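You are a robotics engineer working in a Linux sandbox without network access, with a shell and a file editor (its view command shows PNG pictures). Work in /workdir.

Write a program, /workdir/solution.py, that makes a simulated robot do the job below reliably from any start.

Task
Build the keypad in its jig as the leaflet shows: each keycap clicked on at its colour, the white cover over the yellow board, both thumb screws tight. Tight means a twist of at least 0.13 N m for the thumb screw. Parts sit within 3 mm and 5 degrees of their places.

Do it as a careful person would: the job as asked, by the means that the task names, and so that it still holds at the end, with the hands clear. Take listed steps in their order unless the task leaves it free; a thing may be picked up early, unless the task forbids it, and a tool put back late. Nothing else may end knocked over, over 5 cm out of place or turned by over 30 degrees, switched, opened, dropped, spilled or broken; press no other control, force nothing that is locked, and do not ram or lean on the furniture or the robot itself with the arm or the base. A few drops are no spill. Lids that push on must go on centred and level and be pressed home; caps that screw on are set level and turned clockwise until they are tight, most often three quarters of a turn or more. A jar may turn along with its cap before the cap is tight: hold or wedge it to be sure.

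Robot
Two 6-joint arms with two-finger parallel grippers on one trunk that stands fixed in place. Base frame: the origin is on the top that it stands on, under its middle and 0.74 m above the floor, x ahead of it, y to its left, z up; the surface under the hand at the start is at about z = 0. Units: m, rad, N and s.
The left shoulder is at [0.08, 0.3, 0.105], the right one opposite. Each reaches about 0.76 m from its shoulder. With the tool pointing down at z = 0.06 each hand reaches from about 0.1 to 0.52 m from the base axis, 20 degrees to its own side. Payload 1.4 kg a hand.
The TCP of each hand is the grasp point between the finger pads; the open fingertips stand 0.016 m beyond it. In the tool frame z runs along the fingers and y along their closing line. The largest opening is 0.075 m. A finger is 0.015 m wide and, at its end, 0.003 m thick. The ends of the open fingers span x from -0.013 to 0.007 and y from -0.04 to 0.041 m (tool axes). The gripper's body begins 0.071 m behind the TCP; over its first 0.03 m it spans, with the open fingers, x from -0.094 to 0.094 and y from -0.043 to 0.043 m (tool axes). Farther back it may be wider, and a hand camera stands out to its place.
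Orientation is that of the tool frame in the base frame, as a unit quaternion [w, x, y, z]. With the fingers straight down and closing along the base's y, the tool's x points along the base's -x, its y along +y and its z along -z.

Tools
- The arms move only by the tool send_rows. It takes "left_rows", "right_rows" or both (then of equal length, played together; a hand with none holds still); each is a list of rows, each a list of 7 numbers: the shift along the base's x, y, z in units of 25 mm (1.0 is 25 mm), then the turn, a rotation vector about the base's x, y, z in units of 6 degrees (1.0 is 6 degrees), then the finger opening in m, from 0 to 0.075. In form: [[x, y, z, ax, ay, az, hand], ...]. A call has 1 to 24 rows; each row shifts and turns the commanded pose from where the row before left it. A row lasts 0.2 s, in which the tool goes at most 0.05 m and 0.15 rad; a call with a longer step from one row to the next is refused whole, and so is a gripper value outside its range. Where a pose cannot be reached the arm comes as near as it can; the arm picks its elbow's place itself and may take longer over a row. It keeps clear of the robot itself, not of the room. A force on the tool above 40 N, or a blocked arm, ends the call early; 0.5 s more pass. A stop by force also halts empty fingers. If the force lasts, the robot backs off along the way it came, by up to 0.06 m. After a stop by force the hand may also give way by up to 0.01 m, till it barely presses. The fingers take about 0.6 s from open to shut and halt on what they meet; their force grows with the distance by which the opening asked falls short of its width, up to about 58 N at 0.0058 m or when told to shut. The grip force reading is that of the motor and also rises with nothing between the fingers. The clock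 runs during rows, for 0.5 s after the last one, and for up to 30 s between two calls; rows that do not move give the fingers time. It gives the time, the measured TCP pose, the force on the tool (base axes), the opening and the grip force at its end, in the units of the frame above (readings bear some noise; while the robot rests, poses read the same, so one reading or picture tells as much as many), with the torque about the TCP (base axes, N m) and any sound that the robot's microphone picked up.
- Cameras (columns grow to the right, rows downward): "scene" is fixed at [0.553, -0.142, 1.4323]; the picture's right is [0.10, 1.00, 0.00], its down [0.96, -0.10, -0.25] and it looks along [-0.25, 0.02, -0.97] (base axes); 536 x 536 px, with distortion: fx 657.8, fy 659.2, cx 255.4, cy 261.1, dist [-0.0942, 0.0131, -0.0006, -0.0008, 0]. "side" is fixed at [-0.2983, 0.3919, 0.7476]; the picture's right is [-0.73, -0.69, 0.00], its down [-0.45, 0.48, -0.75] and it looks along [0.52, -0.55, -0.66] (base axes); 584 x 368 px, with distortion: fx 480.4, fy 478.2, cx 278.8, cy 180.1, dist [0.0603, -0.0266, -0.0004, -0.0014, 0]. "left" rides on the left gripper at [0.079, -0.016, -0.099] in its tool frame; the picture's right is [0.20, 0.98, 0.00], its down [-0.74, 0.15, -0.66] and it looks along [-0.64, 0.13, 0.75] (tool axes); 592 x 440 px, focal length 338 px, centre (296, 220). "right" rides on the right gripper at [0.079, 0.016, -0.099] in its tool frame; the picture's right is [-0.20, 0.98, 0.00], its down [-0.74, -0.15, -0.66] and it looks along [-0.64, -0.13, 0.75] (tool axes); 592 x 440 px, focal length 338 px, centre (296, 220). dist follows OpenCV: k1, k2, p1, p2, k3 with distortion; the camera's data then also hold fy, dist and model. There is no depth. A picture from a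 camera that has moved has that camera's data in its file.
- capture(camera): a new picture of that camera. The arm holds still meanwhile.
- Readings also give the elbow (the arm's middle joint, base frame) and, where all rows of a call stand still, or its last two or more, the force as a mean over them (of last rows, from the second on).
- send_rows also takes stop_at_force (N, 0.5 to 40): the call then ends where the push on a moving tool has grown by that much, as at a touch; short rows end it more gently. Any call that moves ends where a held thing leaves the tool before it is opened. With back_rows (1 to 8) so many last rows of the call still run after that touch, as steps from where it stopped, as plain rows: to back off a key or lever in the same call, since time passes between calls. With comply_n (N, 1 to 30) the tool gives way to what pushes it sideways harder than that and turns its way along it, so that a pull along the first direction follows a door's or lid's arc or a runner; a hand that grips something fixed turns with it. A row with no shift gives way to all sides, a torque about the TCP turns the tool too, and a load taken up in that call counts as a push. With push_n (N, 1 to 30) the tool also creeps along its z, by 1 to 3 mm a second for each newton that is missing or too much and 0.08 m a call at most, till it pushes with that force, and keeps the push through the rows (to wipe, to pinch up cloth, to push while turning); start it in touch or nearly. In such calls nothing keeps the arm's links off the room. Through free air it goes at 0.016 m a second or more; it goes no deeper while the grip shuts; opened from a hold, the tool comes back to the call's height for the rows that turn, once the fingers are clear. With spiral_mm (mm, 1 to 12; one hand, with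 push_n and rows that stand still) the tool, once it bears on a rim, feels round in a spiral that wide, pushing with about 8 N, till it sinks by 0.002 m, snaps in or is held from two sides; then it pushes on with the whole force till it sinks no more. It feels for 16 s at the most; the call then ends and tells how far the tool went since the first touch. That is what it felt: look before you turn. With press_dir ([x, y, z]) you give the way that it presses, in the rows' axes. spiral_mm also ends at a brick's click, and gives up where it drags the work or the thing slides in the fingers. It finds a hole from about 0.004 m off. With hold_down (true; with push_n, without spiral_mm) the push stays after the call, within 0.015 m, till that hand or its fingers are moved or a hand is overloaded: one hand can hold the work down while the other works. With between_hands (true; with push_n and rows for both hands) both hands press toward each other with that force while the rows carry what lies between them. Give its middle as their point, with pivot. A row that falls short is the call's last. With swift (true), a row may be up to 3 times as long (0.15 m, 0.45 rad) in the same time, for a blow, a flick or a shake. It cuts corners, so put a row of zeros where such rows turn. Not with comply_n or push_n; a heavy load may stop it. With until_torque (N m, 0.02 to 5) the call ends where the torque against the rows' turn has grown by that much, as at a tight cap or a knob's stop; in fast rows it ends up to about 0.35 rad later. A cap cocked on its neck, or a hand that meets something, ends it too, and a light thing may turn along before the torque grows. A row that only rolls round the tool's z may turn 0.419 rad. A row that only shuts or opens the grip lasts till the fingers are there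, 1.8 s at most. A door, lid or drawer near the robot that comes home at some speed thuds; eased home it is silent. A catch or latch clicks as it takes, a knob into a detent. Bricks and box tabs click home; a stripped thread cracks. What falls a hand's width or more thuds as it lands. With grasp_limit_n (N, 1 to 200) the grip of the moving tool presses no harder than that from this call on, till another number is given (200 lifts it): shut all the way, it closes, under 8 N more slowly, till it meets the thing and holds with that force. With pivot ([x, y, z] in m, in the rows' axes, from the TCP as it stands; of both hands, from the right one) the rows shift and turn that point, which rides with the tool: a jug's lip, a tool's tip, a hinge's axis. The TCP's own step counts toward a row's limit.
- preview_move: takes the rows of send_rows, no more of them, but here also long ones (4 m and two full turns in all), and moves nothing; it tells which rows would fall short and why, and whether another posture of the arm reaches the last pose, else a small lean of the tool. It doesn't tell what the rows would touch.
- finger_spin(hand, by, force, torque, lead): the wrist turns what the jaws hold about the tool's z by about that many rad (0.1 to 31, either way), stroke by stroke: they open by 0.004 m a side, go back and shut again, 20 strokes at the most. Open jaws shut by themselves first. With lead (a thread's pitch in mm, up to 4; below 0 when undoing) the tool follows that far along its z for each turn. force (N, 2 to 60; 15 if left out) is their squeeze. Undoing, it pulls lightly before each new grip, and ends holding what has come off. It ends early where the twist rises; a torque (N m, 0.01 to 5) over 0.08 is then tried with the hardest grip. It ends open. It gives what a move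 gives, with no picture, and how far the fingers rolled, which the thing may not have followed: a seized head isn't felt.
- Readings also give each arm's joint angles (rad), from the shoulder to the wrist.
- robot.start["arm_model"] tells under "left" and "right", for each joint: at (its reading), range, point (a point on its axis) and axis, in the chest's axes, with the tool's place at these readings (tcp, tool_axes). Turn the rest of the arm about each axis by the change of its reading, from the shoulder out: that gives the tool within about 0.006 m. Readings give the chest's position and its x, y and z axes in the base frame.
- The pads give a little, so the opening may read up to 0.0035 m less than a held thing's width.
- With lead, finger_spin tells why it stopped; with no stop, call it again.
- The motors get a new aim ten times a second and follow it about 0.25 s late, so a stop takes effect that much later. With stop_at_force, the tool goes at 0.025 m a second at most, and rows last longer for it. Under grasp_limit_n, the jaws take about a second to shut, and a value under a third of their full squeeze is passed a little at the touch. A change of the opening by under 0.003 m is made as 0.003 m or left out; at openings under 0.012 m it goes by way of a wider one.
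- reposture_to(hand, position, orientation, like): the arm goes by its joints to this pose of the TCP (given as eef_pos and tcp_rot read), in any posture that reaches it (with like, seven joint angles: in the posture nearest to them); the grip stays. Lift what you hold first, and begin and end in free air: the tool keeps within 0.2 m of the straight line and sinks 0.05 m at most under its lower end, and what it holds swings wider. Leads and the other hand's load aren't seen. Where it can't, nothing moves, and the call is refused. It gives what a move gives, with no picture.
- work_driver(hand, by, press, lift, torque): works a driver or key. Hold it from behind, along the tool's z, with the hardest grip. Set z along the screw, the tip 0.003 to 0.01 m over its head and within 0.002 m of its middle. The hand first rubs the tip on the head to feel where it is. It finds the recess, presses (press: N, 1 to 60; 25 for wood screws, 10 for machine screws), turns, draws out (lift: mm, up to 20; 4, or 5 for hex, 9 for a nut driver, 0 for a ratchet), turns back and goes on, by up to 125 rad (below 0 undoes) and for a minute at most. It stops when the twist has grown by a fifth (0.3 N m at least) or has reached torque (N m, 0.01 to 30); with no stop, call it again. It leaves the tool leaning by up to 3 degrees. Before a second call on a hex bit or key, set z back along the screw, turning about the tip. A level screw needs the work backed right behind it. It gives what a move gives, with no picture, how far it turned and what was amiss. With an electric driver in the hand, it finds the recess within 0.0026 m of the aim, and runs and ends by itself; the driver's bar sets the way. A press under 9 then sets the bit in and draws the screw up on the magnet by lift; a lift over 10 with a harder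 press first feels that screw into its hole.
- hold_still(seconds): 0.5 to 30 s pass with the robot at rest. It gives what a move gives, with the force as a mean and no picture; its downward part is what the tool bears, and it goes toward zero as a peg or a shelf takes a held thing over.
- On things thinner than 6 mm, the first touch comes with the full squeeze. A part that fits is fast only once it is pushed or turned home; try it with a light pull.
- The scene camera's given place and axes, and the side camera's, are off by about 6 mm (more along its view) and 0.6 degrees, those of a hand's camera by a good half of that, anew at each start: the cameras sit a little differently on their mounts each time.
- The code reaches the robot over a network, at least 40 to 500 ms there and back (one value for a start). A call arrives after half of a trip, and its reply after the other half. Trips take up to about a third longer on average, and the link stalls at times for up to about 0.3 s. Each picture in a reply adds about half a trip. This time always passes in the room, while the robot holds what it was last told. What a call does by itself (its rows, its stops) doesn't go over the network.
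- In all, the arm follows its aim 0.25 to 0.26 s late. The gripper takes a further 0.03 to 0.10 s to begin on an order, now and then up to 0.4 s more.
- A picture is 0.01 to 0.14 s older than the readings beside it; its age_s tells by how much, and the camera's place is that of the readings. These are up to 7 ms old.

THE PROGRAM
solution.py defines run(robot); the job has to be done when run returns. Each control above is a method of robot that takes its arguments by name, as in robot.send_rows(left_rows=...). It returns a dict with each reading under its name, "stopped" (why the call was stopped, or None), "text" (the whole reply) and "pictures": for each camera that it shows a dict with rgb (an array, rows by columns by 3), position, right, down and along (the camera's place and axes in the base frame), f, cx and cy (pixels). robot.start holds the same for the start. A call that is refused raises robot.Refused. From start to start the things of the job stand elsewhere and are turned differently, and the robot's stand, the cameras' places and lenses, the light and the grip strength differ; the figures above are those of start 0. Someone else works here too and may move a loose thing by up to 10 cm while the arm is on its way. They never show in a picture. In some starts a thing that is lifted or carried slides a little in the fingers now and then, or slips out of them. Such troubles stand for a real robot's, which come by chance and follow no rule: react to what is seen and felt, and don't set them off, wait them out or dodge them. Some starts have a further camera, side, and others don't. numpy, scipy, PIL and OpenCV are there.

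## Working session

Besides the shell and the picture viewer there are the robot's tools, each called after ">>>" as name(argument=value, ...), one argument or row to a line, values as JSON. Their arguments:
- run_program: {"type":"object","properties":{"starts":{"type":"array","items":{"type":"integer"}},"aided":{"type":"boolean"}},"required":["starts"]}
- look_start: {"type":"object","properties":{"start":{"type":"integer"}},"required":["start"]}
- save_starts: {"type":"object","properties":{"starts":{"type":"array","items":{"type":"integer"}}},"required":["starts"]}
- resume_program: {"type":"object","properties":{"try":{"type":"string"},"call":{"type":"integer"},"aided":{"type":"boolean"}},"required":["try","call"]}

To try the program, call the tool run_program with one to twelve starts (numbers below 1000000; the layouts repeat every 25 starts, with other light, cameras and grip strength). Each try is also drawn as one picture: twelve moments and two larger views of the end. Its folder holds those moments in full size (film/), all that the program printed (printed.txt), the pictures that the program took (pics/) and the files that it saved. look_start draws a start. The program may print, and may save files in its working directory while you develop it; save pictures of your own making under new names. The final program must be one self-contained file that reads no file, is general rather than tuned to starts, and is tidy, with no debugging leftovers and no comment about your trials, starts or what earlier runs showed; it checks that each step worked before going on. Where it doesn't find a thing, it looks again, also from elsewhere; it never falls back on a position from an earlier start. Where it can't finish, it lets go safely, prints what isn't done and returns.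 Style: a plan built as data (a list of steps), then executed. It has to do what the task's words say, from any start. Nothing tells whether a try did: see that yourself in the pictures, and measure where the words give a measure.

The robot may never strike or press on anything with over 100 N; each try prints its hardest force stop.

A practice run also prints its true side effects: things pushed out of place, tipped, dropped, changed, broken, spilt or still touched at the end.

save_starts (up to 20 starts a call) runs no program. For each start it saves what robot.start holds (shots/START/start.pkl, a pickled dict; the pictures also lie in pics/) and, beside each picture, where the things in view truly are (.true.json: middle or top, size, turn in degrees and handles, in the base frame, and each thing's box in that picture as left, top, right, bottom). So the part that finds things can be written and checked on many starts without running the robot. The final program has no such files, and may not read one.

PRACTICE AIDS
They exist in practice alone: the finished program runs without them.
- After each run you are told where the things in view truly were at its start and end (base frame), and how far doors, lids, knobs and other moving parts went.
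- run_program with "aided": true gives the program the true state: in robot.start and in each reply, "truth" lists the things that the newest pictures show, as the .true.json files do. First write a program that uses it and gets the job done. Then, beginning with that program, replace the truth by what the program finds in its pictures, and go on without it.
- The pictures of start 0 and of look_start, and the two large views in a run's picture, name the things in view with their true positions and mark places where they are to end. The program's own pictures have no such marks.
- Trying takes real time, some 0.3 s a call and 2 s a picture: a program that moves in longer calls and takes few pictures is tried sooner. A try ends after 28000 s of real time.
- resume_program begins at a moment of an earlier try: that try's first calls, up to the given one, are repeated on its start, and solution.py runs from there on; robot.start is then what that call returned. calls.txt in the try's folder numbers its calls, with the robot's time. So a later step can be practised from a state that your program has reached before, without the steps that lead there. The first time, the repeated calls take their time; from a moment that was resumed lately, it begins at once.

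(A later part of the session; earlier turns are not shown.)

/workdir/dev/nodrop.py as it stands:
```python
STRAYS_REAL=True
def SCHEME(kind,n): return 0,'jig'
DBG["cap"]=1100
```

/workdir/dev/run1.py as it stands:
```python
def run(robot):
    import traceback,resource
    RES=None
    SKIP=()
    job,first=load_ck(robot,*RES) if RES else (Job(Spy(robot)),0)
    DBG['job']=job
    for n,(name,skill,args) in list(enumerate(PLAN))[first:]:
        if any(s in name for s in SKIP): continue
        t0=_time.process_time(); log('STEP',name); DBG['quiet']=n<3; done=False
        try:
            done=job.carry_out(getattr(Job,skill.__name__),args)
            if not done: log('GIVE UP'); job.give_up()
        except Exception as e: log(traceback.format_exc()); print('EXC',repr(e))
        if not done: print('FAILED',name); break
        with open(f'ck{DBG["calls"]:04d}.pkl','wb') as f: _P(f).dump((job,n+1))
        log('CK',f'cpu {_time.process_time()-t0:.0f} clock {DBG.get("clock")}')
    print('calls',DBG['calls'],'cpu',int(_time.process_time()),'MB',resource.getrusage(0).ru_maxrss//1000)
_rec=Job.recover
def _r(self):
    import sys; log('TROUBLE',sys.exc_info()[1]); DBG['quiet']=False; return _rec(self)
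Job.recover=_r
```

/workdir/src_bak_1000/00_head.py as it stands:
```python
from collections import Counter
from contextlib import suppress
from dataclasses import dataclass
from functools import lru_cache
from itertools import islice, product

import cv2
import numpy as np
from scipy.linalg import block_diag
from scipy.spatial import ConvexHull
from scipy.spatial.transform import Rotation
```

```bash
cd /workdir; cat src/00_head.py src/70_world.py src/72_search.py
```

```text
from collections import Counter
from contextlib import suppress
from dataclasses import dataclass, replace
from functools import lru_cache
from itertools import islice, product

import cv2
import numpy as np
from scipy.linalg import block_diag
from scipy.spatial import ConvexHull
from scipy.spatial.transform import Rotation

# ---------------------------------------------------------------- what is known of the table

SLIP = np.r_[0.001, 0.0003, 0.0003, np.radians([0.3, 1.0, 0.3])]  # Along, across and up the pads, between two looks.


class Thing:
    """A part: at pose T on the table, or at pose grip in the tool frame of its holder.

    A vague one has to be inspected where it lies. Of a stray one, askew on other things, only the middle is known."""

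    def __init__(self, kind, T, doubt):
        self.kind, self.T, self.doubt = kind, T, doubt
        self.holder, self.grip, self.bite, self.turned = None, None, None, 0.0
        self.fitted = self.vague = self.stray = False

    def correct(self, step):
        self.T = nudged(self.T, step)

    @property
    def place(self):
        return self.holder.T @ self.grip if self.holder else self.T

    @property
    def middle(self):
        return apply(self.place, UP * self.kind.waist)


def fit_noise(view, shape, T):
    """The covariance of a fit's errors that more edge points would not average out."""
    pixel = norm(T[:3, 3]) / view.focal[0]
    blur = 0.5 * pixel / shape.span
    return block_diag(np.eye(3) * (0.0001 + 0.3 * pixel) ** 2 + np.outer(T[:3, 3], T[:3, 3]) * blur ** 2,
                      np.eye(3) * (0.0015 + blur) ** 2)


class World:
    """One Kalman filter over the flaws of the arms and cameras and the poses of the things."""

    def __init__(self, eyes):
        self.cov, self.slots, self.things = np.zeros((0, 0)), {}, []
        for eye in eyes:
            self.enrol(eye)

    def enrol(self, member):
        self.slots[member] = np.arange(len(member.doubt)) + len(self.cov)
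        self.cov = block_diag(self.cov, np.diag(member.doubt ** 2))

    def add(self, kind, T, doubt):
        thing = Thing(kind, T, doubt)
        self.enrol(thing)
        self.things.append(thing)
        return thing

    def forget(self, thing):
        self.things.remove(thing)
        del self.slots[thing]
        kept = np.concatenate(list(self.slots.values()))
        self.cov = self.cov[np.ix_(kept, kept)]
        self.slots = {member: np.searchsorted(kept, slots) for member, slots in self.slots.items()}

    def of(self, kind):
        return [thing for thing in self.things if thing.kind is kind]

    def fade(self, slots, share, doubt):
        """Keep only a share of what was learnt about these states, and add doubt."""
        self.cov[slots] *= share
        self.cov[:, slots] *= share
        self.cov[slots, slots] += doubt ** 2

    def relocate(self, thing, T, doubt):
        thing.T = T
        self.fade(self.slots[thing], 0.0, doubt)

    def loosen(self, thing, doubt):
        self.fade(self.slots[thing], 1.0, doubt)

    def attach(self, thing, base, T, doubt):
        """Put the thing at T, to follow what is learnt about its base from now on."""
        own, shared, link = self.slots[thing], self.slots[base], lever(T[:3, 3] - base.T[:3, 3])
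        thing.T = T
        self.cov[own] = link @ self.cov[shared]
        self.cov[:, own] = self.cov[:, shared] @ link.T
        self.loosen(thing, doubt)

    def camera(self, view):
        return view.eye.frames(view.joints)[-1] @ view.eye.mount

    def scene(self, view, without=None):
        """The things as shapes in the camera's axes."""
        into = inverse(self.camera(view))
        return [(thing.kind.shape, inverse(view.eye.mount) @ thing.grip if thing.holder is view.eye else into @ thing.place)
                for thing in self.things if thing is not without and not thing.stray]

    def wander(self, view):
        arm = view.eye
        if view.joints is not None and view.joints is not arm.last_seen:
            share = np.exp(-0.05 - norm(view.joints - arm.last_seen) / 0.4)
            arm.error[-1] *= share
            self.fade(self.slots[arm][-6:], share, arm.doubt[-6:] * np.sqrt(1 - share ** 2))
            arm.last_seen = view.joints

    def match(self, view, thing, T, cov):
        """Fit the thing near pose T in the camera's axes, where cov tells how far off that may be."""
        shape, others, scale = thing.kind.shape, self.scene(view, thing), view.focal[0] / max(norm(T[:3, 3]), 0.1)
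        sideways = np.eye(3) - np.outer(unit(T[:3, 3]), unit(T[:3, 3]))
        slide = np.sqrt(np.linalg.eigvalsh(sideways @ cov[:3, :3] @ sideways)[-1])
        reach = 2.5 * scale * np.hypot(slide, 0.5 * shape.radius * np.sqrt(np.trace(cov[3:, 3:])))

        def refined(rough):
            found = fit(view, shape, rough, np.linalg.inv(cov), others, (8, 5, 3, 2, 2) if reach > 5 else (5, 3, 2, 2), T)
            step = difference(found.T, T)
            if step @ np.linalg.solve(cov, step) > 36 or found.count < 12:
                found.score = 0.0
            return found

        fits = [refined(T)] if reach < 9 else []
        if not fits or fits[0].sought and fits[0].score < 0.65:
            fits.append(refined(best_shifts(view, shape, T, int(np.clip(reach, 10, 50)), others)[0]))
        best = max(fits, key=lambda found: found.score)
        if best.count and best.score < 0.8 and not thing.kind.round:  # An edge may be mixed up with one beside it.
            fits += [refined(best.T @ pose(0.003 * way)) for way in (*SLABS[:8:2], -1.5 * UP)]
        return max(fits, key=lambda found: found.score)

    def observe(self, view, thing, least=0.5):
        """Correct all beliefs by where the view shows the thing, if it does; gives the fit."""
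        self.wander(view)
        camera = self.camera(view)
        T, H = inverse(camera) @ thing.T, np.zeros((6, len(self.cov)))
        H[:, self.slots[thing]] = np.eye(6)
        H[:, self.slots[view.eye]] = -np.hstack([lever(thing.T[:3, 3] - F[:3, 3]) @ both(F[:3, :3])
                                                 for F in view.eye.frames(view.joints)])
        H = both(camera[:3, :3].T) @ H
        link = self.cov @ H.T
        cov = H @ link + fit_noise(view, thing.kind.shape, T)
        found = self.match(view, thing, T, cov)
        if found.score >= least:
            step = link @ np.linalg.solve(cov, difference(found.T, T))
            for member, slots in self.slots.items():
                member.correct(step[slots])
            self.cov -= link @ found.information @ np.linalg.solve(np.eye(6) + cov @ found.information, link.T)
            self.cov = (self.cov + self.cov.T) / 2
        return found

    def observe_held(self, view, thing):
        """Correct the grip by where the view shows the held thing, which may have slid; tells whether it shows."""
        into, up = inverse(view.eye.mount), unit(thing.grip[:3, 2] * (1, 0, 1))
        pads = into[:3, :3] @ np.array([np.cross((0, 1, 0), up), (0, 1, 0), up]).T
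        T, axes = into @ thing.grip, lever(into[:3, :3] @ (thing.grip[:3, 3] - (0, 0, 0.012))) @ both(pads) * SLIP
        slides, trials = ((1, 0), (4, 0.25)) if thing.kind.round else ((1, 0), (4, 0.04), (10, 0.06)), []
        for times, handicap in slides:
            spread = times ** 2 * axes @ axes.T
            cov = spread + fit_noise(view, thing.kind.shape, T)
            found = self.match(view, thing, T, cov)
            trials.append((found.score - handicap, spread @ np.linalg.solve(cov, difference(found.T, T))))
            if found.score >= (0.5 if thing.kind.round else 0.78):
                break
        score, step = max(trials, key=lambda trial: trial[0])
        if score >= 0.5:
            thing.grip = view.eye.mount @ nudged(T, step)
        return score >= 0.5

# ---------------------------------------------------------------- finding things on the table

CELL = 0.003
CELLS = np.stack(np.meshgrid(np.arange(-0.48, 0.75, CELL), np.arange(-0.81, 0.81, CELL), indexing="ij"), -1)
WOOD = tone(np.array(COLOURS["wood"]))
CLEAR, FAINT = 0.75, 0.55  # Shares of a thing's edges that show it beyond doubt, and just well enough to go and see.


def closeness(hues, hue, width):
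    return np.exp(-0.5 * (norm(hues - hue, axis=-1) / width) ** 2)


def table_hue(world, views):
    """The commonest warm hue that one camera shows just in front of the robot."""
    points, hues = np.mgrid[0.08:0.4:0.01, -0.4:0.4:0.01, 0:1].reshape(3, -1).T, []
    for view in views:
        pixels = view.pixels(apply(inverse(world.camera(view)), points))
        hues.append(tone(view.sample(pixels))[view.shows(pixels), 1:])
    hues, hue = np.vstack(hues), WOOD[1:]
    for width in (0.12, 0.08, 0.06, 0.04, 0.03, 0.02, 0.02):
        hue = np.average(hues, 0, closeness(hues, hue, width) + 1e-12)
    return hue


def contrast(view):
    """The picture's tones, less those of the bare table nearby."""
    tones = view.tones()
    few, near = tones[::4, ::4], np.r_[0, view.eye.hue]
    for _ in range(3):
        bare = (closeness(few[..., 1:], near[..., 1:], 0.03) * view.free[::4, ::4] + 1e-9)[..., None]
        usual = np.r_[(few[..., :1] * bare).sum() / bare.sum(), view.eye.hue]
        near = (cv2.GaussianBlur(few * bare, (0, 0), 9) + 0.02 * usual) / (cv2.GaussianBlur(bare, (0, 0), 9)[..., None] + 0.02)
    return np.float32(tones - cv2.resize(near, tones.shape[1::-1]))


def slide(image, kernel):
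    return cv2.filter2D(image, -1, kernel, borderType=cv2.BORDER_CONSTANT)


def detail(image):
    return image - cv2.GaussianBlur(image, (0, 0), 2.0, borderType=cv2.BORDER_CONSTANT)


def spun(image, degrees):
    return cv2.warpAffine(image, cv2.getRotationMatrix2D(((len(image) - 1) / 2,) * 2, degrees, 1), image.shape[:2])


def peaks(scores, cells, most, apart):
    """The best places in score maps, given as (degrees, map), as (score, pose)."""
    best, angle = np.zeros(cells.shape[:2], np.float32), np.zeros(cells.shape[:2])
    for degrees, score in scores:
        angle[score > best] = np.radians(degrees)
        best = np.maximum(best, score)
    for _ in range(most):
        cell = np.unravel_index(best.argmax(), best.shape)
        yield float(best[cell]), flat(*cells[cell], angle[cell])
        best[norm(cells - cells[cell], axis=-1) < apart] = 0


def template(shape, palette, step, rim):
    """The contrast that the shape shows from above, and the cells that it and a rim of table cover."""
    size = step * int((shape.span + rim) / CELL / step + 1)
    steps = np.arange(-size, size + 1) * CELL
    points = np.stack(np.meshgrid(steps, steps, [0.0], indexing="ij"), -1).reshape(-1, 3)
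    material = shape.cast(100 * UP, unit(points - 100 * UP))[1].reshape(len(steps), -1)
    tones = np.float32((tone(palette[material]) - WOOD) * (material >= 0)[..., None])
    around = np.float32(cv2.distanceTransform(np.uint8(material < 0), cv2.DIST_L2, 3) * CELL <= rim)
    return cv2.GaussianBlur(tones, (0, 0), 0.7 * step)[::step, ::step].copy(), around[::step, ::step].copy()


class Overhead:
    """What some views show on a level plane, cell by cell, and where any of them sees the bare table."""

    def __init__(self, world, views, level, allowed=True):
        points = np.dstack([CELLS, np.full(CELLS.shape[:2], level)]).astype(np.float32)
        total, self.bare = np.zeros(CELLS.shape[:2] + (7,), np.float32), np.zeros(CELLS.shape[:2], np.float32)
        for view in views:
            camera = world.camera(view)
            seen = apply(inverse(camera).astype(np.float32), points)
            pixels, far = view.pixels(seen).astype(np.float32), norm(seen, axis=-1)
            shown = view.shows(pixels) & (seen[..., 2] > 0) & (camera[2, 3] > 0.3 * far)
            for leaflet in world.of(LEAFLET):
                into = inverse(leaflet.T) @ camera
                shown[shown] = LEAFLET.shape.cast(into[:3, 3], unit(seen[shown]) @ into[:3, :3].T)[1] < 0
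            values, far = cv2.remap(contrast(view), pixels, None, cv2.INTER_LINEAR)[shown], far[shown, None]
            total[shown] += np.c_[values, values ** 2, far ** 0] * (view.focal[0] / 1000) ** 2 * camera[2, 3] ** 3 / far ** 5
            self.bare[shown] = np.maximum(self.bare[shown], closeness(values[:, 1:], 0, 0.035))
        self.allowed = allowed & np.ones(self.bare.shape, bool)
        self.layers = total / (total[..., 6:] + 0.02) * self.allowed[..., None]
        for x, y, length, width in FEET:
            self.layers[(abs(CELLS - (x, y)) < (length / 2, width / 2)).all(-1)] = 0

    def table(self):
        """The corners of the table top, as far as it is seen."""
        solid = cv2.morphologyEx(np.uint8(self.bare > 0.5), cv2.MORPH_OPEN, np.ones((7, 7)))
        _, patches = cv2.connectedComponents(cv2.dilate(solid, np.ones((11, 11))))
        cells = CELLS[(patches == np.bincount(patches[solid > 0]).argmax()) & (solid > 0)]
        return cells[ConvexHull(cells).vertices]

    def leaflet(self, jig):
        """Where, near the jig, the leaflet's front foot best follows an edge of the bare table, as (score, pose)."""
        x, y = np.meshgrid(*[np.arange(-42, 43) * 2 * CELL] * 2, indexing="ij")
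        inside, front = (abs(x) < 0.21) & (abs(y) < 0.0965), (abs(x) < 0.228) & (abs(y + 0.085) < 0.03)
        kernel = np.float32(sum(weight * part / part.sum() for weight, part in
                                ((1, front & ~inside), (-0.7, front & inside), (-0.5, inside))))
        beside = abs((CELLS - jig.T[:2, 3]) @ jig.T[:2, :2])
        bare, near = cv2.pyrDown(np.maximum(self.bare, (beside < (0.155, 0.055)).all(-1))), norm(beside[::2, ::2], axis=-1) < 0.36
        scores = ((degrees, slide(bare, spun(kernel, degrees)) * near) for degrees in range(0, 360, 2))
        return next(peaks(scores, CELLS[::2, ::2], 1, 0.0))

    def places(self, kind):
        """Where it looks most like this kind of thing, as (likeness, pose)."""
        layers, step = (self.layers, 1) if kind.round else (cv2.pyrDown(self.layers), 2)
        looks = [template(kind.shape, palette, step, 0.006 if kind.round else 0.012) for palette in kind.shape.palettes]
        if kind is BOARD:  # Glare comes and goes on it; its fine pattern stays.
            pattern, looks = detail(layers[..., :3]), [(detail(tones), around) for tones, around in looks]
            layers = np.dstack([pattern, pattern ** 2, layers[..., 6]])
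        care = np.float32([0.1 if len(looks) > 1 else 1, 1, 1])
        allowed = self.allowed & (cv2.blur(self.bare, (19, 19) if kind.round else (61, 61)) > (0.42 if kind.round else 0.15))

        def score(degrees, tones, around):
            expected = spun(tones, degrees)
            power = expected ** 2 @ care
            return degrees, 2 * sum(slide(layers[..., c], expected[..., c] * care[c]) for c in range(3)) / (
                slide(layers[..., 3:6] @ care, spun(around, degrees)) + slide(layers[..., 6], 0.7 * power)
                + 0.3 * power.sum()) * allowed[::step, ::step]

        scores = (score(degrees, *look) for degrees in range(0, 1 if kind.round else 360, 5) for look in looks)
        return peaks(scores, CELLS[::step, ::step], 8 if kind.round else 6, max(0.02, 0.25 * kind.shape.radius))


def footprints(things, rim=0.0):
    """The cells that these things cover, with a rim."""
    cells = np.zeros(CELLS.shape[:2], np.uint8)
    for thing in things:
        outline = cv2.convexHull(np.int32((apply(thing.T, thing.kind.shape.corners)[:, :2] - CELLS[0, 0])[:, ::-1] / CELL))
        cv2.fillConvexPoly(cells, outline, 1)
        cv2.polylines(cells, [outline], True, 1, 1 + int(2 * rim / CELL))
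    return cells > 0


def surface(world, places):
    """The height, at these places, of what another thing could lie on."""
    eye, heights = 100 * UP, np.zeros(len(places))
    rays = unit(np.c_[places, heights] - eye)
    for thing in world.things:
        if thing.fitted or not (thing.holder or thing.kind.round or thing.kind is LEAFLET):
            into = inverse(thing.T)
            heights = np.maximum(heights, 100 + rays[:, 2] * thing.kind.shape.cast(apply(into, eye), rays @ into[:3, :3].T)[0])
    return heights


def resting(world, kind, T):
    """The pose in which a long thing comes to rest on what lies under it at the level pose T."""
    half = kind.shape.corners.max(0)
    grid = np.mgrid[-half[0]:half[0]:81j, -half[1]:half[1]:19j, 0:1].reshape(3, -1).T
    grid[:, 2] = surface(world, apply(T, grid)[:, :2])
    *normal, offset = max((plane for plane in ConvexHull(np.vstack([grid, -UP])).equations if plane[2] > 0.1),
                          key=lambda plane: plane[3] / plane[2])
    return T @ pose(-UP * offset / normal[2], turn(np.cross(UP, normal)))


def strays(world, views, kind, allowed):
    """Where on the jig the views show a round thing's colour in place of what is known, as (clearness, pose)."""
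    on = footprints(world.of(JIG), 0.006)
    heights, total = np.zeros(on.shape, np.float32), np.zeros(on.shape + (2,), np.float32)
    heights[on] = surface(world, CELLS[on])
    heights = cv2.dilate(heights, cv2.getStructuringElement(cv2.MORPH_ELLIPSE, (5, 5)))
    points, colour = np.c_[CELLS[on], heights[on] + kind.width / 2], tone(0.8 * PALETTES[0, kind.shape.materials[0]])
    for view in views:
        seen = apply(inverse(world.camera(view)), points)
        pixels, far = view.pixels(seen), norm(seen, axis=1)
        depth, expected = render(view, world.scene(view), unit(seen), np.vstack([PALETTES, 0.5 * PALETTES[:1]]))
        shown = view.shows(pixels) & (seen[:, 2] > 0) & (depth > far - 0.008)
        if shown.sum() > 200:
            tones = tone(view.sample(pixels))
            tones -= np.median((tones - expected[0])[shown], 0)
            odds = np.clip((norm(tones - expected, axis=2).min(0) - norm(tones - colour, axis=1) - 0.06) / 0.2, -0.5, 1)
            total[on] += np.c_[odds, far ** 0] * (shown * (view.focal[0] / far / 1000) ** 2)[:, None]
    total = cv2.GaussianBlur(total, (0, 0), 1.2)
    for score, T in peaks([(0, (on & allowed) * total[..., 0] / (total[..., 1] + 1))], CELLS, 4, 0.015):
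        yield score, shifted(T, UP * heights.flat[norm(CELLS - T[:2, 3], axis=-1).argmin()])


def best_views(world, views, thing):
    """The views that show some of the thing, those that show it whole and large first."""
    def merit(view):
        points = apply(inverse(world.camera(view)) @ thing.T, thing.kind.shape.points[::5])
        share = (view.shows(view.pixels(points)) & (points[:, 2] > 0)).mean()
        return share ** 2 * np.sqrt(view.focal[0] / norm(points.mean(0))) * (share > 0.1)

    merits = {view: merit(view) for view in views}
    return sorted((view for view in views if merits[view] > 0), key=merits.get, reverse=True)


def evidence(world, views, thing):
    """How well the best views bear out that the thing is where it is believed to be; small things need a hand's camera."""
    views = [view for view in views if view.joints is not None or not thing.kind.round]
    fits = (world.observe(view, thing, least=np.inf) for view in best_views(world, views, thing))
    scores = sorted(islice((found.score for found in fits if found.sought >= 12), 3), reverse=True)[:2]
    return float(np.mean(scores)) * (1.0 if len(scores) > 1 else 0.9) if scores else 0.0


def converge(world, views, thing):
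    """Move a thing that may lie askew to where the view that bears it out best has it."""
    fits = [(world.observe(view, thing, least=np.inf), view) for view in best_views(world, views, thing)[:4]]
    for found, view in sorted(fits, key=lambda pair: pair[0].score * min(pair[0].sought, 100))[-1:]:
        thing.T = world.camera(view) @ found.T if found.score else thing.T


def gland_evidence(world, views, T):
    """How much the spot where a case at T has its cable gland differs from the table on both sides of it."""
    spots = np.array([(x, y + side, 0.008) for side in (0, -0.013, 0.013) for x in (0.126, 0.129, 0.132) for y in (-0.002, 0, 0.002)])
    total, weights = 0.04, 0.5
    for view in views:
        points = apply(inverse(world.camera(view)) @ T, spots)
        pixels = view.pixels(points)
        clear = (view.shows(pixels) & (points[:, 2] > 0) & np.isinf(render(view, world.scene(view), unit(points))[0])).reshape(3, -1)
        tones = tone(view.sample(pixels)).reshape(3, -1, 3)
        gaps = [norm((tones[0, clear[0]] - np.median(tones[n, clear[n]], 0)) * (0.3, 1, 1), axis=1).sum() for n in (1, 2) if clear[n].any()]
        if gaps:
            sharpness = (view.focal[0] / norm(points[0]) / 1000) ** 2
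            total, weights = total + sharpness * min(gaps), weights + sharpness * clear[0].sum()
    return total / weights


def standing(world, kind, T, fallen=False):
    """The poses that a thing found at about the level pose T may have."""
    if not kind.round:
        poses = [shifted(T, UP * RAISED * (kind is BOARD))] * (kind is BOARD or not fallen)
        poses += [resting(world, kind, T)] if fallen else []
        return [T @ flat(0, 0, yaw) for T in poses for yaw in ((0, np.pi) if kind in (JIG, BOARD, COVER) else (0,))]
    holes = [block.T @ flat(0.022 * end, 0, 0, 0.004) for block in world.of(BLOCK) * (kind is SCREW) for end in ENDS]
    holes = [hole for hole in holes if norm(hole[:2, 3] - T[:2, 3]) < 0.016]
    if not fallen:
        return holes or [T]
    heights = surface(world, T[:2, 3] + 0.004 * SLABS[:9, :2]).round(3)
    ways = [np.eye(4), kind.tipped(np.pi)] + [spin @ kind.tipped(np.pi / 2) for spin in SPINS[::2]]
    return holes + [flat(*T[:2, 3], 0, z) @ way for z in {heights.min(), heights.max()} for way in ways]


def socket_shows(world, views, T):
    """Whether a keycap that stands on end at T is dark in the middle of its upper face."""
    top, shades = flat(*T[:2, 3], 0, apply(T, UP * 0.008)[2] + 0.008), []
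    for view in views:
        pixels = view.pixels(apply(inverse(world.camera(view)) @ top, np.vstack([SLABS[:9] * (r, r, 0) for r in (0.001, 0.005)])))
        if view.shows(pixels).all():
            middle, rim = view.sample(pixels).sum(1).reshape(2, -1)
            shades.append(middle.min() / np.median(rim))
    return bool(shades) and np.median(shades) < 0.65


def identify(world, views, thing):
    """Find from close views how a round thing stands or lies; tells how well they bear that out."""
    kind, trials = thing.kind, []
    for T in standing(world, kind, flat(*thing.middle[:2]), fallen=True):
        for across, turning in ((4, 10), (1.5, 5), (0.5, 2)):
            rough = doubt(across, 0.2, 0.05, 0.01 if abs(T[2, 2]) > 0.9 else turning)
            world.relocate(thing, T, rough)
            fits = [world.observe(view, thing, least=np.inf) for view in views]
            steps = [difference(world.camera(view) @ found.T, T) for view, found in zip(views, fits)]
            T = nudged(T, np.average(steps, 0, [found.score ** 4 + 1e-9 for found in fits]) * (1, 1, 0, 0, 0, 1))
        scores = [found.score for found in fits if found.sought] or [0.0]
        trials.append((sum(found.sought * (found.score - 0.7) for found in fits), np.mean(scores), T, rough))
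    _, proof, T, rough = max(trials, key=lambda trial: trial[0] if trial[1] else -np.inf)
    if kind is not SCREW and abs(T[2, 2]) > 0.9 and socket_shows(world, views, T) == upright(T):
        T = T @ kind.tipped(np.pi)
    world.relocate(thing, T, rough)
    return proof


def occupied(world, kind, T):
    """Whether a known thing is where one of this kind seems to be; above the table, only its like is in the way."""
    def margin(other):
        return 0.004 + 0.002 * kind.round + 0.006 * other.round + 0.012 * (other is LEAFLET)

    rivals = [thing for thing in world.of(kind) if not thing.fitted] if T[2, 3] > 0.001 else world.things
    return any(within(apply(thing.T, thing.kind.shape.corners)[:, :2], T[:3, 3]) > -margin(thing.kind)
               for thing in rivals if not thing.holder and (kind, thing.kind) not in ((SCREW, BLOCK), (BOARD, REST)))


def candidates(world, views, kinds, allowed, fallen):
    """Places where things of these kinds may be, as (likeness, kind, level pose)."""
    free = allowed & ~footprints(thing for thing in world.things if not thing.holder and thing.kind is not REST)
    for level in {kind.level for kind in kinds} | ({0.008} if fallen and kinds else set()):
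        overhead = Overhead(world, views, level, free)
        for kind in (kind for kind in kinds if level == kind.level or fallen and level == 0.008):
            yield from ((score, kind, T) for score, T in overhead.places(kind) if score > 0.25 - 0.1 * fallen)
    for kind in (kind for kind in kinds if fallen and kind.round):
        yield from ((score, kind, T) for score, T in strays(world, views, kind, allowed) if score > 0.03)
    for kind in (kind for kind in kinds if fallen and kind in (BOARD, COVER)):
        overhead = Overhead(world, views, 0.04, allowed & footprints(world.of(JIG), 0.12) & ~footprints(world.of(LEAFLET)))
        yield from ((score, kind, T) for score, T in overhead.places(kind) if score > 0.25)
    yield from ((0.8, SCREW, block.T @ flat(0.022 * end, 0)) for block in world.of(BLOCK) for end in ENDS)


def search(world, views, wanted, allowed, fallen=False, least=FAINT):
    """Add to the world those of the wanted kinds, one for each mention, that the views show in the allowed cells.

    Things that have fallen may have toppled or lie askew on others. Gives the kinds that are still wanted."""
    wanted, likely, doubtful = list(wanted), list(candidates(world, views, set(wanted), allowed, fallen)), []
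    for queue, needed in ((likely, CLEAR), (doubtful, least)):
        for score, kind, T in sorted(queue, key=lambda candidate: -candidate[0]):
            askew = fallen and not kind.round
            if kind not in wanted or not askew and occupied(world, kind, T):
                continue
            if kind.round:
                rough = doubt(4, 0.2, 0.05, 0.01 + 8 * fallen)
            else:
                rough = doubt(7, 5, 10, 4) if askew else doubt(20 if kind is JIG else 7, 0.2, 0.05, 4)
            poses, thing, tried = standing(world, kind, T, fallen), world.add(kind, T, rough), []
            for thing.T in poses:
                if askew:
                    converge(world, views, thing)
                tried.append((evidence(world, views, thing), thing.T))
            proof, thing.T = max(tried, key=lambda trial: trial[0])
            if proof < max(needed, 0.7 * askew):
                world.forget(thing)
                doubtful += [(proof, kind, T)] * (queue is likely and proof >= max(least, 0.7 * askew))
                continue
            wanted.remove(kind)
            for view in best_views(world, views, thing):
                world.observe(view, thing)
            for height in (0, RAISED)[:1 + (kind is BOARD)] * askew:
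                if abs(thing.T[2, 3] - height) < 0.0015 and tilt(thing.T) < 0.025:
                    world.relocate(thing, flat(*thing.T[:2, 3], heading(thing.T), height), doubt(1.5, 0.2, 0.05, 1))
    return wanted


def within(corners, points):
    """How far points lie inside the convex outline of these corners."""
    planes = ConvexHull(corners).equations
    return -(points[..., :2] @ planes[:, :2].T + planes[:, 2]).max(-1)
```

```bash
cd /workdir; cat src/20_shapes.py src/30_vision.py; awk 'length>120' src/*.py | wc -l; awk 'length>130' src/*.py | wc -l; cat dev/mk.sh
```

```text
# ---------------------------------------------------------------- shapes

COLOURS = dict(
    wood=(192, 163, 132), plate=(125, 125, 125), guide=(55, 85, 145), stop=(180, 48, 42),
    case=(72, 72, 76), floor=(55, 55, 59), brass=(170, 125, 35), hole=(45, 38, 32),
    yellow=(210, 162, 20), white=(222, 218, 212), steel=(135, 130, 126), stem=(205, 198, 182),
    red=(190, 50, 45), green=(48, 135, 65), blue=(48, 85, 175), orange=(222, 115, 38),
    black=(40, 38, 38), mint=(60, 160, 90), finger=(48, 45, 42), paper=(215, 206, 185),
    metal=(135, 130, 126))
COLOURS.update({name + " shade": np.multiply(colour, 0.3) for name, colour in COLOURS.items()})
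GLARE = dict(yellow=(235, 228, 215), case=(140, 140, 142), floor=(105, 105, 108), steel=(240, 238, 235), metal=(205, 202, 196))
PALETTES = np.array([list({**COLOURS, **shiny}.values()) for shiny in ({}, GLARE, dict(metal=(66, 64, 60)))], float)
MATERIAL = {name: i for i, name in enumerate(COLOURS)}
SLABS = unit(np.array([(np.cos(a), np.sin(a), 0) for a in np.arange(8) * np.pi / 4]
                      + [UP, -UP, (0, 265, 96.5), (0, -265, 96.5)]))


def box(x, y, length, width, low, high, corner=0.0):
    """The corners of an upright block, with its vertical edges rounded."""
    steps = np.radians([0, 45, 90] if corner else [45])
    outline = [(x + sx * (length / 2 - corner + corner * np.cos(a)), y + sy * (width / 2 - corner + corner * np.sin(a)))
               for sx in (-1, 1) for sy in (-1, 1) for a in steps]
    return np.array([(u, v, z) for u, v in outline for z in (low, high)])


def lathe(x, y, *rings, sides=20):
    """The corners of an upright round body, from its (diameter, height) rings."""
    angles = np.arange(sides) * 2 * np.pi / sides
    return np.array([(x + d / 2 * np.cos(a), y + d / 2 * np.sin(a), z) for d, z in rings for a in angles])


class Shape:
    """Convex solids, given as (corners in mm, material), with sample points along their edges."""

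    def __init__(self, solids, spacing=2.5):
        solids = self.solids = list(solids)
        self.planes, self.balls, self.materials = [], [], []
        self.corners = np.vstack([corners for corners, _ in solids]) * MM
        self.radius, self.span = norm(self.corners, axis=1).max(), norm(self.corners[:, :2], axis=1).max()
        self.bounds = np.array([(corners * MM @ SLABS.T).max(0) for corners, _ in solids if np.ptp(corners[:, 2]) > 0.3])
        ends, share, normals, first = [], [], [], 0
        for corners, material in solids:
            hull = ConvexHull(corners * MM)
            middle = corners.mean(0) * MM
            self.planes.append(np.unique(hull.equations.round(7), axis=0))
            self.balls.append((middle, norm(corners * MM - middle, axis=1).max()))
            self.materials.append(MATERIAL[material])
            thin = np.ptp(corners[:, 2]) < 0.3
            for face, others in enumerate(hull.neighbors):
                for k, other in enumerate(others):
                    a, b = hull.equations[face, :3], hull.equations[other, :3]
                    if other < face or a @ b > 0.9999 or (thin and max(a[2], b[2]) < 0.9):
                        continue
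                    i, j = np.delete(hull.simplices[face], k)
                    count = max(1, round(norm(corners[i] - corners[j]) / spacing))
                    for t in (np.arange(count) + 0.5) / count:
                        ends.append((first + i, first + j))
                        share.append(t)
                        normals.append((a, b))
            first += len(corners)
        self.palettes = PALETTES[[0] + [n for n in (1, 2) if (PALETTES[n] != PALETTES[0])[self.materials].any()]]
        self.ends, self.share, self.normals = np.array(ends), np.array(share)[:, None], np.array(normals)
        a, b = self.corners[self.ends[:, 0]], self.corners[self.ends[:, 1]]
        self.points, self.tangents = a + (b - a) * self.share, unit(b - a)
        self.sharp = (self.normals[:, 0] * self.normals[:, 1]).sum(1) < 0.6

    def distance(self, points):
        """A lower bound of how far each point is from the shape."""
        reach = points @ SLABS.T
        gaps = (reach - self.bounds.max(0)).max(1)
        near = gaps < 0.03
        gaps[near] = (reach[near, None] - self.bounds).max(2).min(1)
        return gaps

    def cast(self, eye, rays):
        """Distance, material (-1 for none) and normal of what each unit ray meets first."""
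        depth, material, normal = np.full(len(rays), np.inf), np.full(len(rays), -1), np.tile(UP, (len(rays), 1))
        for planes, (middle, radius), paint in zip(self.planes, self.balls, self.materials):
            near = np.flatnonzero((middle - eye) @ (middle - eye) - (rays @ (middle - eye)) ** 2 <= radius ** 2)
            if not len(near):
                continue
            slope = rays[near] @ planes[:, :3].T
            reach = -(planes[:, :3] @ eye + planes[:, 3]) / np.where(slope == 0, 1e-12, slope)
            entry = np.where(slope < 0, reach, -np.inf)
            face, enter = entry.argmax(1), entry.max(1)
            hit = (enter < np.where(slope < 0, np.inf, reach).min(1)) & (enter > 0) & (enter < depth[near])
            near = near[hit]
            depth[near], material[near], normal[near] = enter[hit], paint, planes[face[hit], :3]
        return depth, material, normal


# ---------------------------------------------------------------- pictures

OPPONENT = np.array([[0.17, 0.22, 0.11], [0.8, -0.8, 0.0], [0.35, 0.35, -0.7]])


def tone(rgb):
    """Brightness and two hues; differences of it do not depend on the light's strength or cast."""
    return np.log(rgb + 14.0) @ OPPONENT.T


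def likeness(seen, expected):
    return 2 * (seen * expected).sum(-1) / ((seen ** 2).sum(-1) + (expected ** 2).sum(-1) + 1e-9)


class View:
    """A picture with its lens and its camera's pose."""

    def __init__(self, picture):
        self.rgb = np.ascontiguousarray(picture["rgb"], np.uint8)
        axes = np.array([picture["right"], picture["down"], picture["along"]], float).T
        self.T = pose(picture["position"], Rotation.from_matrix(axes).as_matrix())
        self.focal = np.array([picture["f"], picture.get("fy", picture["f"])])
        self.centre = np.array([picture["cx"], picture["cy"]]) - 0.5
        self.dist = np.array(picture.get("dist", np.zeros(5)), float)
        self.free = np.zeros(self.rgb.shape[:2], np.uint8)
        self.free[3:-3, 3:-3] = 1

    def pixels(self, points):
        """Where points, given in the camera's axes, show."""
        xy = np.clip(points[..., :2] / np.maximum(points[..., 2:], 1e-3), -9, 9)
        if self.dist.any():
            k1, k2, p1, p2, k3 = self.dist
            x, y, r2 = xy[..., 0], xy[..., 1], np.minimum((xy ** 2).sum(-1), 2.5)
            gain = 1 + r2 * (k1 + r2 * (k2 + r2 * k3))
            xy = np.stack([x * gain + 2 * p1 * x * y + p2 * (r2 + 2 * x * x),
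                           y * gain + p1 * (r2 + 2 * y * y) + 2 * p2 * x * y], -1)
        return xy * self.focal + self.centre

    def shows(self, pixels):
        u, v = np.moveaxis(np.rint(pixels).astype(int), -1, 0)
        return self.free[np.clip(v, 0, self.free.shape[0] - 1), np.clip(u, 0, self.free.shape[1] - 1)] > 0

    def sample(self, pixels):
        grid = pixels.reshape(len(pixels), -1, 2).astype(np.float32)
        colours = cv2.remap(self.rgb, grid, None, cv2.INTER_LINEAR, borderMode=cv2.BORDER_REPLICATE)
        return np.float32(colours).reshape(pixels.shape[:-1] + (3,))

    def tones(self):
        return cv2.transform(cv2.log(np.float32(cv2.GaussianBlur(self.rgb, (0, 0), 1.1)) + 14), OPPONENT)

    def hide(self, points):
        """Leave out the part of the picture that these points, in the camera's axes, span."""
        if (points[:, 2] > 0).any():
            outline = cv2.convexHull(self.pixels(points).round().astype(np.int32))
            cv2.fillConvexPoly(self.free, outline, 0)
            cv2.polylines(self.free, [outline], True, 0, 6)


def render(view, scene, rays, palettes=PALETTES[:1]):
    """Depth and the possible tones along rays, in a scene of (shape, pose in the camera's axes) on the table."""
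    depth, facing, paint = np.full(len(rays), np.inf), np.ones(len(rays)), np.full(len(rays), MATERIAL["wood"])
    behind, mirror = paint.copy(), np.zeros(len(rays), bool)
    for shape, T in scene:
        near = np.flatnonzero(norm(np.cross(rays, T[:3, 3]), axis=1) <= shape.radius)
        if len(near):
            far, material, normal = shape.cast(inverse(T)[:3, 3], rays[near] @ T[:3, :3])
            first = far < depth[near]
            near = near[first]
            depth[near], paint[near], facing[near] = far[first], material[first], normal[first] @ (view.T @ T)[2, :3]
            # Metal that doesn't face up mirrors what lies behind it, or else the table.
            mirror = (paint == MATERIAL["metal"]) & (facing < 0.22)
            behind = np.where(mirror, behind, paint)
    paints = (behind, np.where(mirror, MATERIAL["wood"], paint))[:1 + mirror.any()]
    light = np.where(mirror, 0.85, 0.62 + 0.38 * facing.clip(0))
    return depth, tone(np.concatenate([palettes[:, each] for each in paints]) * light[:, None])


class Outline:
    """The edges that a shape at a pose (in the camera's axes) should show, with their changes of colour."""

    def __init__(self, view, shape, T, others=(), gap=1.5, most=600):
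        self.view, eye = view, inverse(T)[:3, 3]
        facing = ((eye - shape.points)[:, None] * shape.normals).sum(-1) > 0
        seen = apply(T, shape.points)
        index = np.flatnonzero(((facing[:, 0] != facing[:, 1]) | (facing.all(1) & shape.sharp))
                               & (seen[:, 2] > 0.02) & view.shows(view.pixels(seen)))
        index = index[np.random.default_rng(0).permutation(len(index))[:3 * most]]
        rays, far = unit(seen[index]), norm(seen[index], axis=1)
        across = np.cross(rays, shape.tangents[index] @ T[:3, :3].T)
        side = across / (norm(across, axis=1, keepdims=True) + 1e-9) * gap / view.focal[0]
        depth, tones = render(view, [*others, (shape, T)], np.vstack([rays, unit(rays + side), unit(rays - side)]),
                              shape.palettes)
        (own, *beside), (_, one, other) = np.split(depth, 3), np.split(tones, 3, axis=1)
        keep = np.flatnonzero((own > far - 0.0004) & (np.minimum(*beside) > far - 0.012)
                              & (norm(one - other, axis=2)[0] > 0.12) & (norm(across, axis=1) > 0.25))[:most]
        self.changes = (one - other)[:, keep, None]
        self.strength = norm(self.changes[0, :, 0], axis=1)
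        self.points, self.tangents = shape.points[index[keep]], shape.tangents[index[keep]]
        self.side = (side * far[:, None])[keep] @ T[:3, :3]

    def project(self, T):
        """The pixels of the edge points and the normals of the edges there."""
        at, ahead, beside = (self.view.pixels(apply(T, self.points + d)) for d in (0, self.tangents * 1e-4, self.side))
        normal = unit((ahead - at)[:, ::-1] * [1, -1] + 1e-12)
        return at, normal * np.sign(((beside - at) * normal).sum(1))[:, None]

    def search(self, T, reach):
        """For each point: how far along its normal the picture has such an edge, and how alike that is."""
        at, normal = self.project(T)
        steps, rows = np.arange(-reach - 2, reach + 3), np.arange(len(at))
        line = at[:, None] + steps[:, None] * normal[:, None]
        along = (normal[:, ::-1] * [1, -1])[:, None]
        profile = sum(self.view.sample(line + k * along) for k in (-0.8, 0.8)) / 2
        ahead, behind = (profile[:, 3:-1] + profile[:, 4:]) / 2, (profile[:, 1:-3] + profile[:, :-4]) / 2
        alike = likeness(tone(ahead) - tone(behind), self.changes)
        weights = (self.changes @ OPPONENT) / ((ahead + behind) / 2 + 14)
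        slope = profile[:, 2:] - profile[:, :-2]
        before, here, after = ((s * weights).sum(-1) for s in (slope[:, :-2], slope[:, 1:-1], slope[:, 2:]))
        alike *= (here >= before) & (here > after) & (here > 0) & self.view.shows(line[:, 2:-2])
        best = (alike.max(0) * np.exp(-0.5 * (steps[2:-2] / reach) ** 2)).argmax(1)
        chosen = alike[:, rows, best].argmax(0), rows, best
        alike, before, here, after = alike[chosen], before[chosen], here[chosen], after[chosen]
        offset = steps[2:-2][best] + np.clip(0.5 * (before - after) / np.minimum(before - 2 * here + after, -1e-9), -1, 1)
        return at, normal, offset, np.where(alike > 0.3, alike, 0)

    def gradient(self, T, normal):
        """How a nudge of the pose moves each point along its normal, in pixels."""
        points = apply(T, self.points)
        pull = normal * self.view.focal / points[:, 2:]
        pull = np.c_[pull, -(pull * points[:, :2]).sum(1) / points[:, 2]]
        return np.c_[pull, np.cross(points - T[:3, 3], pull)]


@dataclass
class Fit:
    T: np.ndarray
    information: np.ndarray
    score: float = 0.0
    count: int = 0
    sought: int = 0


def fit(view, shape, T, prior, others=(), reaches=(8, 5, 3, 2, 2), expected=None):
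    """Refine a shape's pose in the camera's axes; the score is the share of its edges that are found."""
    expected = T if expected is None else expected
    for n, reach in enumerate(reaches):
        if n in (0, len(reaches) - 2):
            outline = Outline(view, shape, T, others)
        if len(outline.points) < 8:
            return Fit(T, np.zeros((6, 6)))
        _, normal, offset, alike = outline.search(T, reach)
        J, step = outline.gradient(T, normal), np.zeros(6)
        trust = alike * np.minimum(outline.strength / 0.5, 1) * min(1.0, 150 / len(alike)) / 0.6 ** 2
        for scale in (reach / 1.5, reach / 2.5, reach / 3.5, reach / 3.5):
            weight = trust / (1 + ((offset - J @ step) / scale) ** 2) ** 2
            information = J.T @ (J * weight[:, None])
            step = np.linalg.solve(information + prior, J.T @ (weight * offset) + prior @ difference(expected, T))
        T = nudged(T, step)
    found = (alike > 0) & (abs(offset - J @ step) < 1.0)
    strength = np.minimum(outline.strength, 0.6)
    return Fit(T, information, float(strength @ found / strength.sum()), int(found.sum()), len(found))


def best_shifts(view, shape, T, reach, others=()):
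    """Slide the shape's outline over the picture: the pose where it matches best, and how well."""
    outline = Outline(view, shape, T, others, gap=2.0, most=160)
    if len(outline.points) < 8:
        return T, 0.0
    tones, (at, normal) = view.tones(), outline.project(T)
    steps = np.arange(-reach, reach + 1, 2.0)
    shifts = np.stack(np.meshgrid(steps, steps), -1).reshape(-1, 2)
    grid = (at[:, None] + shifts).astype(np.float32)
    one, other = (cv2.remap(tones, grid + np.float32(k * normal[:, None]), None, cv2.INTER_LINEAR,
                            borderMode=cv2.BORDER_REPLICATE) for k in (2.5, -2.5))
    alike = likeness(one - other, np.float32(outline.changes)).max(0).clip(0) ** 2
    score = np.where(view.shows(grid), alike, 0.1).mean(0)
    best = (score * (1 - 0.15 * (shifts ** 2).sum(1) / reach ** 2)).argmax()
    middle = apply(T, outline.points).mean(0)
    goal = middle + np.r_[shifts[best] / view.focal * middle[2], 0]
    return pose(rotation=turn(np.cross(unit(middle), unit(goal)))) @ T, float(score[best])


52
9
#!/bin/bash
# usage: mk.sh body.py  -> solution.py from the src parts plus a body
cd /workdir; cat src/[0-8]*.py "$@" > solution.py; python3 -m py_compile solution.py
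```

```bash
cd /workdir; awk 'length>120 {print FILENAME":"FNR": "length}' src/*.py | tr '\n' ' '; cat dev/ed.py; which black pyflakes pycodestyle flake8 2>/dev/null; python3 -c "import pyflakes" 
```

```text
src/20_shapes.py:11: 127 src/20_shapes.py:40: 121 src/30_vision.py:123: 122 src/50_parts.py:152: 124 src/50_parts.py:154: 123 src/60_arm.py:45: 125 src/60_arm.py:164: 128 src/60_arm.py:165: 123 src/60_arm.py:193: 121 src/60_arm.py:197: 123 src/60_arm.py:199: 129 src/60_arm.py:203: 122 src/60_arm.py:219: 132 src/70_world.py:91: 124 src/70_world.py:110: 122 src/72_search.py:33: 127 src/72_search.py:87: 125 src/72_search.py:108: 130 src/72_search.py:120: 125 src/72_search.py:137: 123 src/72_search.py:150: 127 src/72_search.py:198: 123 src/72_search.py:214: 134 src/72_search.py:219: 133 src/72_search.py:221: 140 src/72_search.py:247: 130 src/72_search.py:293: 123 src/74_planner.py:8: 121 src/74_planner.py:23: 123 src/74_planner.py:69: 121 src/74_planner.py:71: 130 src/74_planner.py:103: 122 src/74_planner.py:124: 132 src/74_planner.py:134: 124 src/74_planner.py:147: 123 src/74_planner.py:241: 122 src/74_planner.py:265: 121 src/74_planner.py:269: 129 src/80_job.py:16: 122 src/80_job.py:27: 127 src/80_job.py:49: 123 src/80_job.py:221: 131 src/80_job.py:223: 122 src/80_job.py:343: 123 src/80_job.py:349: 129 src/80_job.py:376: 130 src/80_job.py:380: 129 src/80_job.py:409: 132 src/80_job.py:440: 133 src/80_job.py:471: 125 src/80_job.py:512: 138 src/80_job.py:553: 126 def sub(f,a,b,n=1):
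    f=f if '/' in f else __import__('glob').glob(f'/workdir/src/{f}*')[0]
    s=open(f).read(); assert s.count(a)>=1,(f,a); assert n==0 or s.count(a)==n,(f,a,s.count(a)); open(f,'w').write(s.replace(a,b))
def between(f,a,b,new):
    f=f if '/' in f else __import__('glob').glob(f'/workdir/src/{f}*')[0]
    s=open(f).read(); i=s.index(a); j=s.index(b,i) if b else len(s); open(f,'w').write(s[:i]+new+s[j:])Traceback (most recent call last):
  File "<string>", line 1, in <module>
    import pyflakes
ModuleNotFoundError: No module named 'pyflakes'
```

```bash
cd /workdir; cp -r src src_bak_1520; dev/mk.sh dev/debug.py dev/trace.py dev/nodrop.py dev/drop.py dev/run1.py; df -h /workdir | tail -1
```

```text
/dev/vda        252G  9.1G   73G  12% /
```

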